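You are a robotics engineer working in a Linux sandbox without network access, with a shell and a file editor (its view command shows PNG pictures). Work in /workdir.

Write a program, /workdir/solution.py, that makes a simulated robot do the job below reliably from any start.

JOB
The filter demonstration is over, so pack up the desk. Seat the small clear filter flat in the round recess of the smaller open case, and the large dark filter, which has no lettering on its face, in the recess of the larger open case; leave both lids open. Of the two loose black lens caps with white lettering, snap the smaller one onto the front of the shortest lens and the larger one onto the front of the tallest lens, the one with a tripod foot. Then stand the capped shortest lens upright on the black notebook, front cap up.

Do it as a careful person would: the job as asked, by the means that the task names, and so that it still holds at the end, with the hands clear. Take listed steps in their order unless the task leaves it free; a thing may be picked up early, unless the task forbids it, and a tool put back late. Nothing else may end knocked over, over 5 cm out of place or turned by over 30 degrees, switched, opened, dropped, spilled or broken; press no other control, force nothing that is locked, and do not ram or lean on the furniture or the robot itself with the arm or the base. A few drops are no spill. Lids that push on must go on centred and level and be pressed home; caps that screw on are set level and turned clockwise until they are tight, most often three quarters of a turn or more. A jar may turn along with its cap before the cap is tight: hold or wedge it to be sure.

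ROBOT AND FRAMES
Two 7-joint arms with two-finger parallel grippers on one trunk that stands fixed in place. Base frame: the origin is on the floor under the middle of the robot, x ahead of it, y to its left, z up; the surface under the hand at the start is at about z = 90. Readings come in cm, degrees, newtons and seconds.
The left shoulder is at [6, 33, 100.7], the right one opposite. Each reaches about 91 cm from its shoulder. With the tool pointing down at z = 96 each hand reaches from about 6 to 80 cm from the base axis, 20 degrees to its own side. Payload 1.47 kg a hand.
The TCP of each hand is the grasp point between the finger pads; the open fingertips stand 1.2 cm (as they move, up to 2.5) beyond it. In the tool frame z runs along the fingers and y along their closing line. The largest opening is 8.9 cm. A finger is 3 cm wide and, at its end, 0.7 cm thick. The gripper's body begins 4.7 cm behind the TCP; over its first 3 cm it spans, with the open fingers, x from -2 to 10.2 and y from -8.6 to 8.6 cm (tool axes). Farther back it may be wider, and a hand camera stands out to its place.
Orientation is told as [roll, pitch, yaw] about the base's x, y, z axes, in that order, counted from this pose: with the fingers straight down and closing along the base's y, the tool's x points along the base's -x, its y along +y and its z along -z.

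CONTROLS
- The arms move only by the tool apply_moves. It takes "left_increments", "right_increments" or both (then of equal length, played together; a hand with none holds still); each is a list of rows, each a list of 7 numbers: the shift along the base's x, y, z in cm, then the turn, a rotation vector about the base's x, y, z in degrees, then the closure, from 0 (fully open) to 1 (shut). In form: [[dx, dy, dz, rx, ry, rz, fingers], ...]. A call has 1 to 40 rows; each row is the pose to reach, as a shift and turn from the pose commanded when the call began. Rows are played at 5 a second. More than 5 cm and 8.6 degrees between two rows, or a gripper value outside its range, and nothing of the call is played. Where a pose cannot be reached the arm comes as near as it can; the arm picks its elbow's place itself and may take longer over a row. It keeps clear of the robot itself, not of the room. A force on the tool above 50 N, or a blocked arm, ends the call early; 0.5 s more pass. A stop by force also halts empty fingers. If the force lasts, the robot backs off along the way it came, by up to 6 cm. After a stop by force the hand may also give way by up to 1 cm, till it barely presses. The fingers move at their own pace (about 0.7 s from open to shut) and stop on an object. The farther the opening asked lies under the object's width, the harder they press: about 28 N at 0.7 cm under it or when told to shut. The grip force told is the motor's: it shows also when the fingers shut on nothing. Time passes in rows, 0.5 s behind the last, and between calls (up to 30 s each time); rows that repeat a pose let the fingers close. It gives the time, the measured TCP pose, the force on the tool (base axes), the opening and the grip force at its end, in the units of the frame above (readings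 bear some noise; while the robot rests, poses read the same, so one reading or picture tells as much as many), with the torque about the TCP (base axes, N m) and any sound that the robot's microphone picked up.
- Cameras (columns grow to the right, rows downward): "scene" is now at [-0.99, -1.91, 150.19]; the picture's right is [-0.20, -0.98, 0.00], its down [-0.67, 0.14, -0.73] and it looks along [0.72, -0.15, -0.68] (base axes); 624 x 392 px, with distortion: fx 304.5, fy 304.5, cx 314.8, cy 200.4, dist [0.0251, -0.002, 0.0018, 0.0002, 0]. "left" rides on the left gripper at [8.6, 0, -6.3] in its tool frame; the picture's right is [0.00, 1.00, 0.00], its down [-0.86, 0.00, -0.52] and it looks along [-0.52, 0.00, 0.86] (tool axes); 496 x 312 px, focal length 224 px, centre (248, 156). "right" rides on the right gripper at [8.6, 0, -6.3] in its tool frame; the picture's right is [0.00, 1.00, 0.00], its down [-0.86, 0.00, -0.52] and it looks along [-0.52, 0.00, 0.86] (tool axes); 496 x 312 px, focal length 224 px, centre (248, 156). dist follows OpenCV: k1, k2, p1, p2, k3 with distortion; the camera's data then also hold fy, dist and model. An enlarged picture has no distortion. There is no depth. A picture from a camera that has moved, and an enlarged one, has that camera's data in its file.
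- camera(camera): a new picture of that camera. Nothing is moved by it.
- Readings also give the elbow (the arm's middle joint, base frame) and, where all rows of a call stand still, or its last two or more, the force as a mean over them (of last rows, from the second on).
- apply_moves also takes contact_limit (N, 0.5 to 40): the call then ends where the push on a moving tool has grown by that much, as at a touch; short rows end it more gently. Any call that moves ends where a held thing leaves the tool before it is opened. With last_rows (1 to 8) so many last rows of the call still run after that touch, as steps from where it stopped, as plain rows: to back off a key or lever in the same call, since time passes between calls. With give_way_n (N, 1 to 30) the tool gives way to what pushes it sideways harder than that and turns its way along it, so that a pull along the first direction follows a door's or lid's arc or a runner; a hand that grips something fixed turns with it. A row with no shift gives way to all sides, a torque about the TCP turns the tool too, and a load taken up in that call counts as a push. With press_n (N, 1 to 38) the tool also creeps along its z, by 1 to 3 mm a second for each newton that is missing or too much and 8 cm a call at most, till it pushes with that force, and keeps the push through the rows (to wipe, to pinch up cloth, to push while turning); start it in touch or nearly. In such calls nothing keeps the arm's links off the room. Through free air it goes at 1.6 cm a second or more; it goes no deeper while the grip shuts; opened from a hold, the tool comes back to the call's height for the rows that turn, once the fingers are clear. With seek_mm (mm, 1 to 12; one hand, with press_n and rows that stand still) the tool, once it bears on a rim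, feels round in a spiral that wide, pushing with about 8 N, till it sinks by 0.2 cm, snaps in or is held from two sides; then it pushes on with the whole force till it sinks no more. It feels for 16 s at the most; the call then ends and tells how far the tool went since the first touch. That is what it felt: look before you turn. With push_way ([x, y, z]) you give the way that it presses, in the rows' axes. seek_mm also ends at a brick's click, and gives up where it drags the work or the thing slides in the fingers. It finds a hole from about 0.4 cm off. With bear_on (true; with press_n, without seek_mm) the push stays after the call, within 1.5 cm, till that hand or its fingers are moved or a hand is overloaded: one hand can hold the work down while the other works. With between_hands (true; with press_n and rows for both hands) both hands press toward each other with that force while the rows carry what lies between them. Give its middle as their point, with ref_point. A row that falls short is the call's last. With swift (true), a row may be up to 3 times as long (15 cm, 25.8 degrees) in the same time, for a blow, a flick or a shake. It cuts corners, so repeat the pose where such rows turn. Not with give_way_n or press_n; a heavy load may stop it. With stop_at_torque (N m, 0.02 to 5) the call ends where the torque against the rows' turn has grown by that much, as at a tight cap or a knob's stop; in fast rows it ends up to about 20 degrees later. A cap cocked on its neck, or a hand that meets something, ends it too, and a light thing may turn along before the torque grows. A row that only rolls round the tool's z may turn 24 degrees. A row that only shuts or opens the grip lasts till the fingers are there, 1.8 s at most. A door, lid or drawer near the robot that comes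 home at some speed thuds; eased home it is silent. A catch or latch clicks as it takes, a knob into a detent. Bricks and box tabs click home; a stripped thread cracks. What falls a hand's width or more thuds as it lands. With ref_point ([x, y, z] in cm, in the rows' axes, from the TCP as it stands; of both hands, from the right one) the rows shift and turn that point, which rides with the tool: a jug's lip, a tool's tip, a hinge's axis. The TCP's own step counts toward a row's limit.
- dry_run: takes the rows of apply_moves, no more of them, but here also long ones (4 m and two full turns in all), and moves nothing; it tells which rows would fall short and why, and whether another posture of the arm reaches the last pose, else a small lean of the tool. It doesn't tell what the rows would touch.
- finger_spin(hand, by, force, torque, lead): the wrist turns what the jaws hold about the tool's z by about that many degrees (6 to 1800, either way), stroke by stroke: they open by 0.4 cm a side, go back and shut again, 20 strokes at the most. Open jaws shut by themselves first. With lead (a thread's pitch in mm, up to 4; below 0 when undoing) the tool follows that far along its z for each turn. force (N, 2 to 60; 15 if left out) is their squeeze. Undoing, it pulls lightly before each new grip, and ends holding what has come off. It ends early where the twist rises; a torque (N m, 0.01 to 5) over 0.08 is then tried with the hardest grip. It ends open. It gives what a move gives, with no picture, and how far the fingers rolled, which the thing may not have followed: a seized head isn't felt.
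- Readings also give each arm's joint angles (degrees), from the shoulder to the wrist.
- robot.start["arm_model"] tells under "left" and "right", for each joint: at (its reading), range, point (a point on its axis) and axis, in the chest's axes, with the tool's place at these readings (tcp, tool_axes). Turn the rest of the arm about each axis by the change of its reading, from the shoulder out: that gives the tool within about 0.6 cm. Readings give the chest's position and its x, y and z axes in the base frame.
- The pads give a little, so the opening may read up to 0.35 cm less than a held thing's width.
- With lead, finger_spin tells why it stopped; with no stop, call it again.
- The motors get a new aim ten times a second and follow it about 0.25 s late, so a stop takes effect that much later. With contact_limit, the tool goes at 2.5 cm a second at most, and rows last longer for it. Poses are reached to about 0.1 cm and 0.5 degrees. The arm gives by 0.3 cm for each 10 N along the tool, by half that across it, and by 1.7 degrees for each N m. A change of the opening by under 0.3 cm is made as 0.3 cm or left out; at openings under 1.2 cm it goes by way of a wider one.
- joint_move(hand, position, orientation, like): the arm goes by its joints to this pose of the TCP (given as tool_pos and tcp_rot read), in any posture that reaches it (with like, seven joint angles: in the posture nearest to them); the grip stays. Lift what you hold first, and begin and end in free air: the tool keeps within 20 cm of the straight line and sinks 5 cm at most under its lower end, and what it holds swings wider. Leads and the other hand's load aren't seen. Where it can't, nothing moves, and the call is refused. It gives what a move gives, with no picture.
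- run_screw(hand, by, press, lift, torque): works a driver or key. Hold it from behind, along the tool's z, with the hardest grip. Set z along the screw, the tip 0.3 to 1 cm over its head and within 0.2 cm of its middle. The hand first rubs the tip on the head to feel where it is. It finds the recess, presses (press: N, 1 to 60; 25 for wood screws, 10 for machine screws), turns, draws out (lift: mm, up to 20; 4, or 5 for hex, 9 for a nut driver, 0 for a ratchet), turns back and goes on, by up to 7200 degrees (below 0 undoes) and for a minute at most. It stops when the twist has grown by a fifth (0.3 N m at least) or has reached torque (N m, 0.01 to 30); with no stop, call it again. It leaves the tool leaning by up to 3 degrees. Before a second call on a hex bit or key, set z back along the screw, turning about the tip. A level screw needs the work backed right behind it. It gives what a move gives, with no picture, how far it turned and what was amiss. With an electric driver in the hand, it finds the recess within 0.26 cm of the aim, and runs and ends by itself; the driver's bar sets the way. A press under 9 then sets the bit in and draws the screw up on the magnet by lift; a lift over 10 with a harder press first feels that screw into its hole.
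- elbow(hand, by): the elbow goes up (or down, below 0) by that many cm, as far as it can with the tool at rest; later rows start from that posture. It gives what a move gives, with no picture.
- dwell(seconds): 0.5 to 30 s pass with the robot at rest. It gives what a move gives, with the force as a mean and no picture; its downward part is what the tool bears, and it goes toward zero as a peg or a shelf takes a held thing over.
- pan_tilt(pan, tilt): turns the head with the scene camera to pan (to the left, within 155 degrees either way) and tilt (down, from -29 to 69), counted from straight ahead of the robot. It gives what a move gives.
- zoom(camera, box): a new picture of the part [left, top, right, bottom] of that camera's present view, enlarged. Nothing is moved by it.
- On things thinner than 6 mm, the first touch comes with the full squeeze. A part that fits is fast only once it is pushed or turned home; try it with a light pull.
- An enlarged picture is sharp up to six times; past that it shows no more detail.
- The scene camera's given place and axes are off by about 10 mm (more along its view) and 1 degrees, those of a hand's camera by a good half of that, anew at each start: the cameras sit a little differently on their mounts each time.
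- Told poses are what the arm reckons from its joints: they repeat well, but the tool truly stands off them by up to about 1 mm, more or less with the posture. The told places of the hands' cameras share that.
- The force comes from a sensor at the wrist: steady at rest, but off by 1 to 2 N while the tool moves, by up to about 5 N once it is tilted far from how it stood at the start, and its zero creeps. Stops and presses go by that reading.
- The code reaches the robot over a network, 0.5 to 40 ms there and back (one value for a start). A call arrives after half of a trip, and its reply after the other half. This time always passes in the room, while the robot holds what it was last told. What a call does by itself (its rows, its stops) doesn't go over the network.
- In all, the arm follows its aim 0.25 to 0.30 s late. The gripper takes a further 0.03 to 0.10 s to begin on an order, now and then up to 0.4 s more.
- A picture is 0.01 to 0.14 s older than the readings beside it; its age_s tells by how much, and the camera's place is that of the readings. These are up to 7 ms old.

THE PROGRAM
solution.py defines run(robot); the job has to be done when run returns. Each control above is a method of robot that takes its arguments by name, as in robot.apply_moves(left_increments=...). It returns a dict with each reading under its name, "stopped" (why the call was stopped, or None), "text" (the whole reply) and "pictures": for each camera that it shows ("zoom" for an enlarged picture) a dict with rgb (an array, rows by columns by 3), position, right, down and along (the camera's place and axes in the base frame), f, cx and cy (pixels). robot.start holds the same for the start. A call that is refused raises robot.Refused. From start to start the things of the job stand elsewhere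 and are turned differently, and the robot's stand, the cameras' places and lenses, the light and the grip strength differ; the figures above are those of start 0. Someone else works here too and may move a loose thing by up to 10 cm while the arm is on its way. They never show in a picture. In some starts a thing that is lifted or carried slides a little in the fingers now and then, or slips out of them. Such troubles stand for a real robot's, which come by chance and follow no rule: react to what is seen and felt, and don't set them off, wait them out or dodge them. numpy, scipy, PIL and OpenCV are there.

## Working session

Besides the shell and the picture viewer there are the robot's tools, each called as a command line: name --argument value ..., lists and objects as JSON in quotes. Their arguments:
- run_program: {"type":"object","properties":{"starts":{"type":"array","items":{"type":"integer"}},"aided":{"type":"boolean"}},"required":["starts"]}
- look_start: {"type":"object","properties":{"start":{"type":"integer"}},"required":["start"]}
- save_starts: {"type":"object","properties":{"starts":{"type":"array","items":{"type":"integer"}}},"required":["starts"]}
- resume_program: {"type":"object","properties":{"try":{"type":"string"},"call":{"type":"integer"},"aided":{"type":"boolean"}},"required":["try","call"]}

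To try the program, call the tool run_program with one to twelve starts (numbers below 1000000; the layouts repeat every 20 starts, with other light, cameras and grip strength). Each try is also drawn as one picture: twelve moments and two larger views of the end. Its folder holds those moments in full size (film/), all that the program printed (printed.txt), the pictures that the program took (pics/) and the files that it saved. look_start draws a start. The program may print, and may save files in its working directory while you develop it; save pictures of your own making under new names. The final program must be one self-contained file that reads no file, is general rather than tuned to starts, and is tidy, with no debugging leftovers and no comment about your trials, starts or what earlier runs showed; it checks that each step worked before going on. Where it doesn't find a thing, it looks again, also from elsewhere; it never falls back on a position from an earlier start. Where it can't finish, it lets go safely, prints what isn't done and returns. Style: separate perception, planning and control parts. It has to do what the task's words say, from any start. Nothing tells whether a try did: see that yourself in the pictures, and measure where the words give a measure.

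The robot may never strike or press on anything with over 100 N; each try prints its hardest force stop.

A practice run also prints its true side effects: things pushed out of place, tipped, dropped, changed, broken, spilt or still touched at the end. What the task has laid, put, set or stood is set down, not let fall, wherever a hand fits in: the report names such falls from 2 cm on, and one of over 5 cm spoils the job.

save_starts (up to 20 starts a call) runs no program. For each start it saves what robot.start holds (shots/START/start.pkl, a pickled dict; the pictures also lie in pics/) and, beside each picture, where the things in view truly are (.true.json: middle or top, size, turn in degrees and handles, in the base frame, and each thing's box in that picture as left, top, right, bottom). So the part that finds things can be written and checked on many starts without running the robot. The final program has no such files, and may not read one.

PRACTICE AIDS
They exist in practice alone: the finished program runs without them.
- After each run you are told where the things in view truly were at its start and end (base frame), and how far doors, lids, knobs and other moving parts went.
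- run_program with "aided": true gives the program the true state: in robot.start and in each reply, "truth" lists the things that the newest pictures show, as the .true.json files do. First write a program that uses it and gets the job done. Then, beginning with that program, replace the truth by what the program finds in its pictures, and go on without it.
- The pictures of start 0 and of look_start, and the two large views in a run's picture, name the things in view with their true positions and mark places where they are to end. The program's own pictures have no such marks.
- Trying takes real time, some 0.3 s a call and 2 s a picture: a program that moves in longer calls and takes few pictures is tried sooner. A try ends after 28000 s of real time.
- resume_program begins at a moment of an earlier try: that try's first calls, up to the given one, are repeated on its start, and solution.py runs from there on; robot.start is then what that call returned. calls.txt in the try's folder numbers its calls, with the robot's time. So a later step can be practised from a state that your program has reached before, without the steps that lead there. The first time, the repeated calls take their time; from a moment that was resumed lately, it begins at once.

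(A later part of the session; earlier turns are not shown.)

View /workdir/view/a.png

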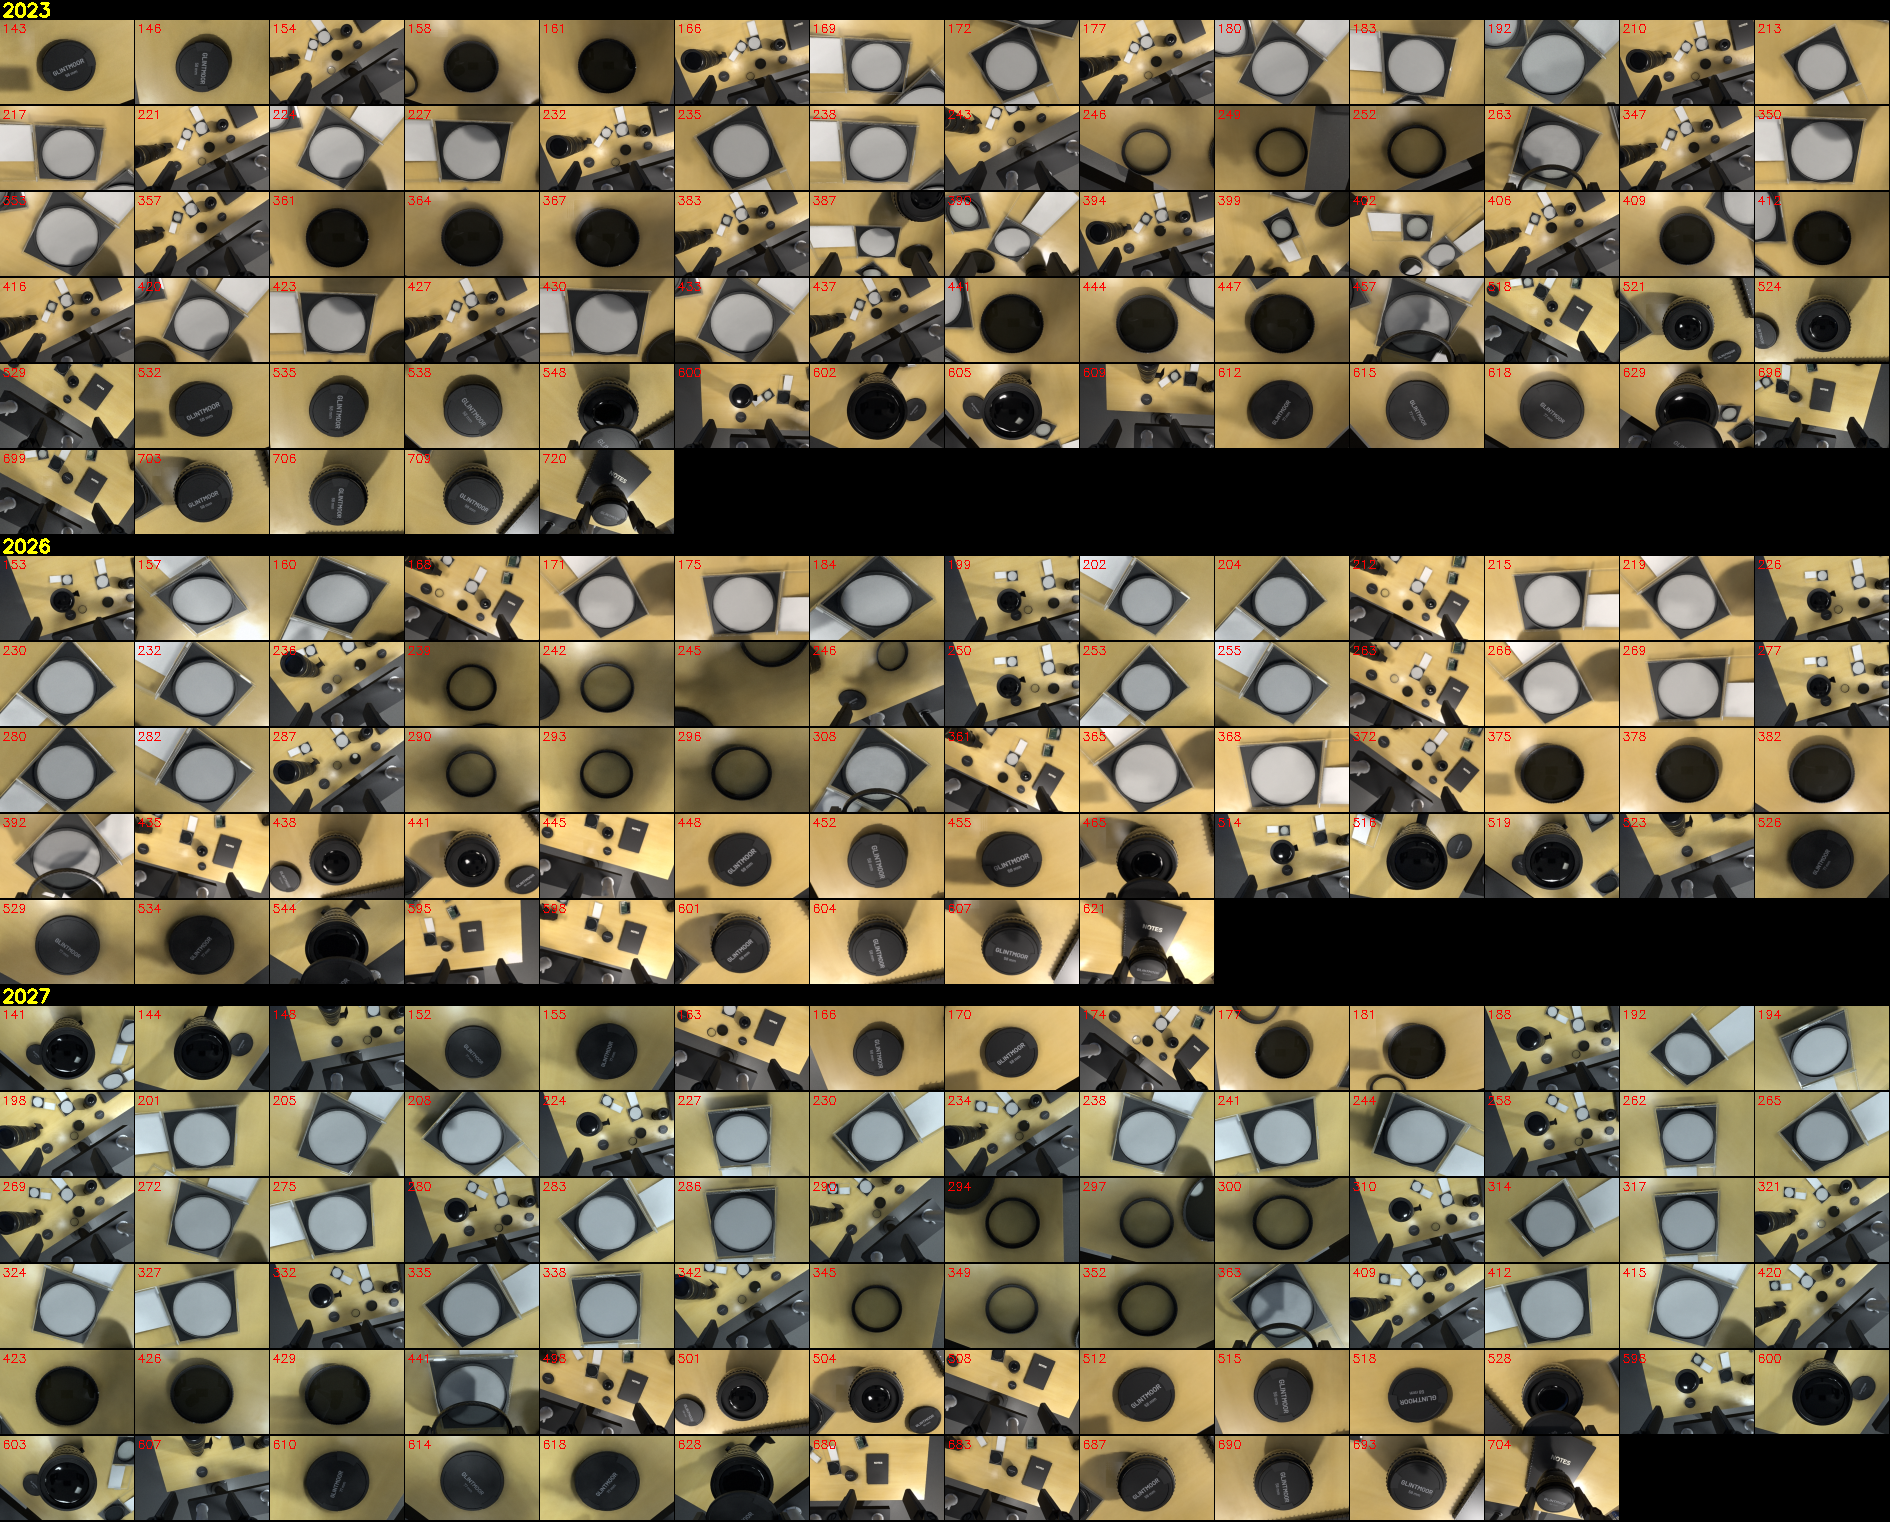

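View /workdir/view/b.png

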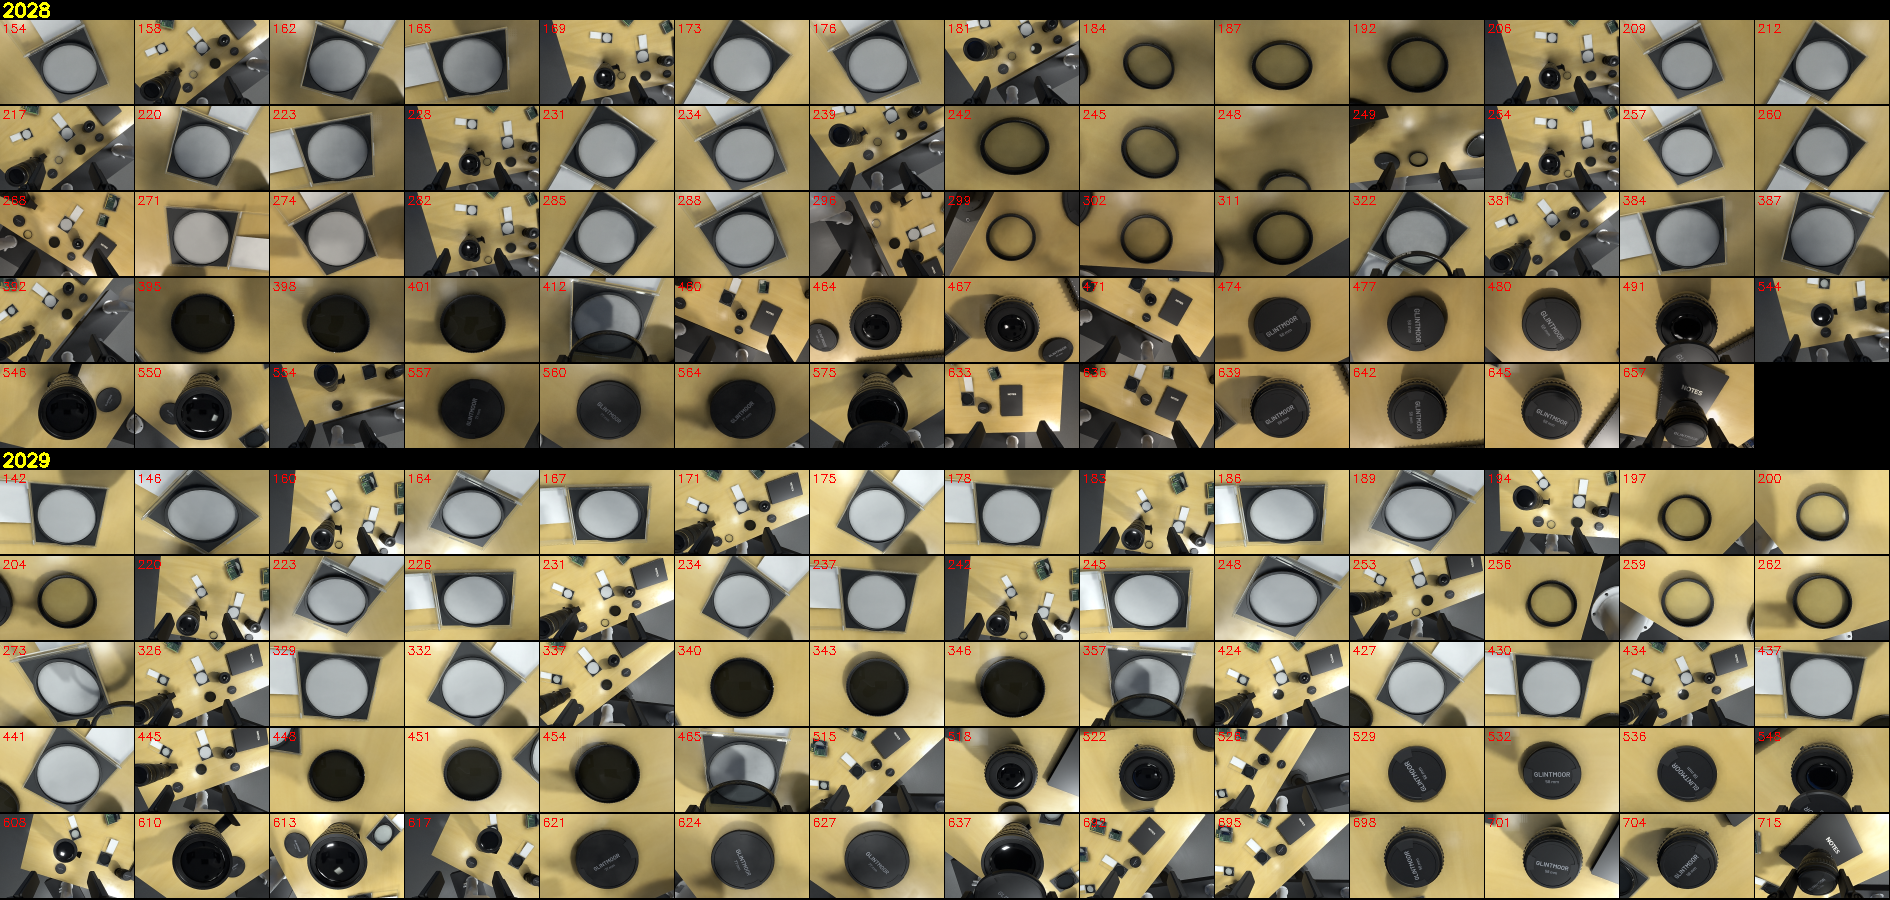

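```bash
cd /workdir && cmp solution.py runs/077_start2020/solution.py && echo "same as tested" && python3 -m py_compile solution.py && python3 dev/lint.py solution.py; wc -l solution.py; grep -nE "open\(|pickle|imwrite|truth|np\.load|np\.save" solution.py | head; for d in $(ls -d runs/*start202[0-9]); do echo "== $d"; tail -n 4 $d/printed.txt; done
```

```text
same as tested
unused def run 2339
undefined set()
2340 solution.py
== runs/077_start2020
== runs/077_start2021
== runs/077_start2022
== runs/077_start2023
== runs/077_start2024
== runs/077_start2025
== runs/077_start2026
== runs/077_start2027
== runs/077_start2028
== runs/077_start2029
```

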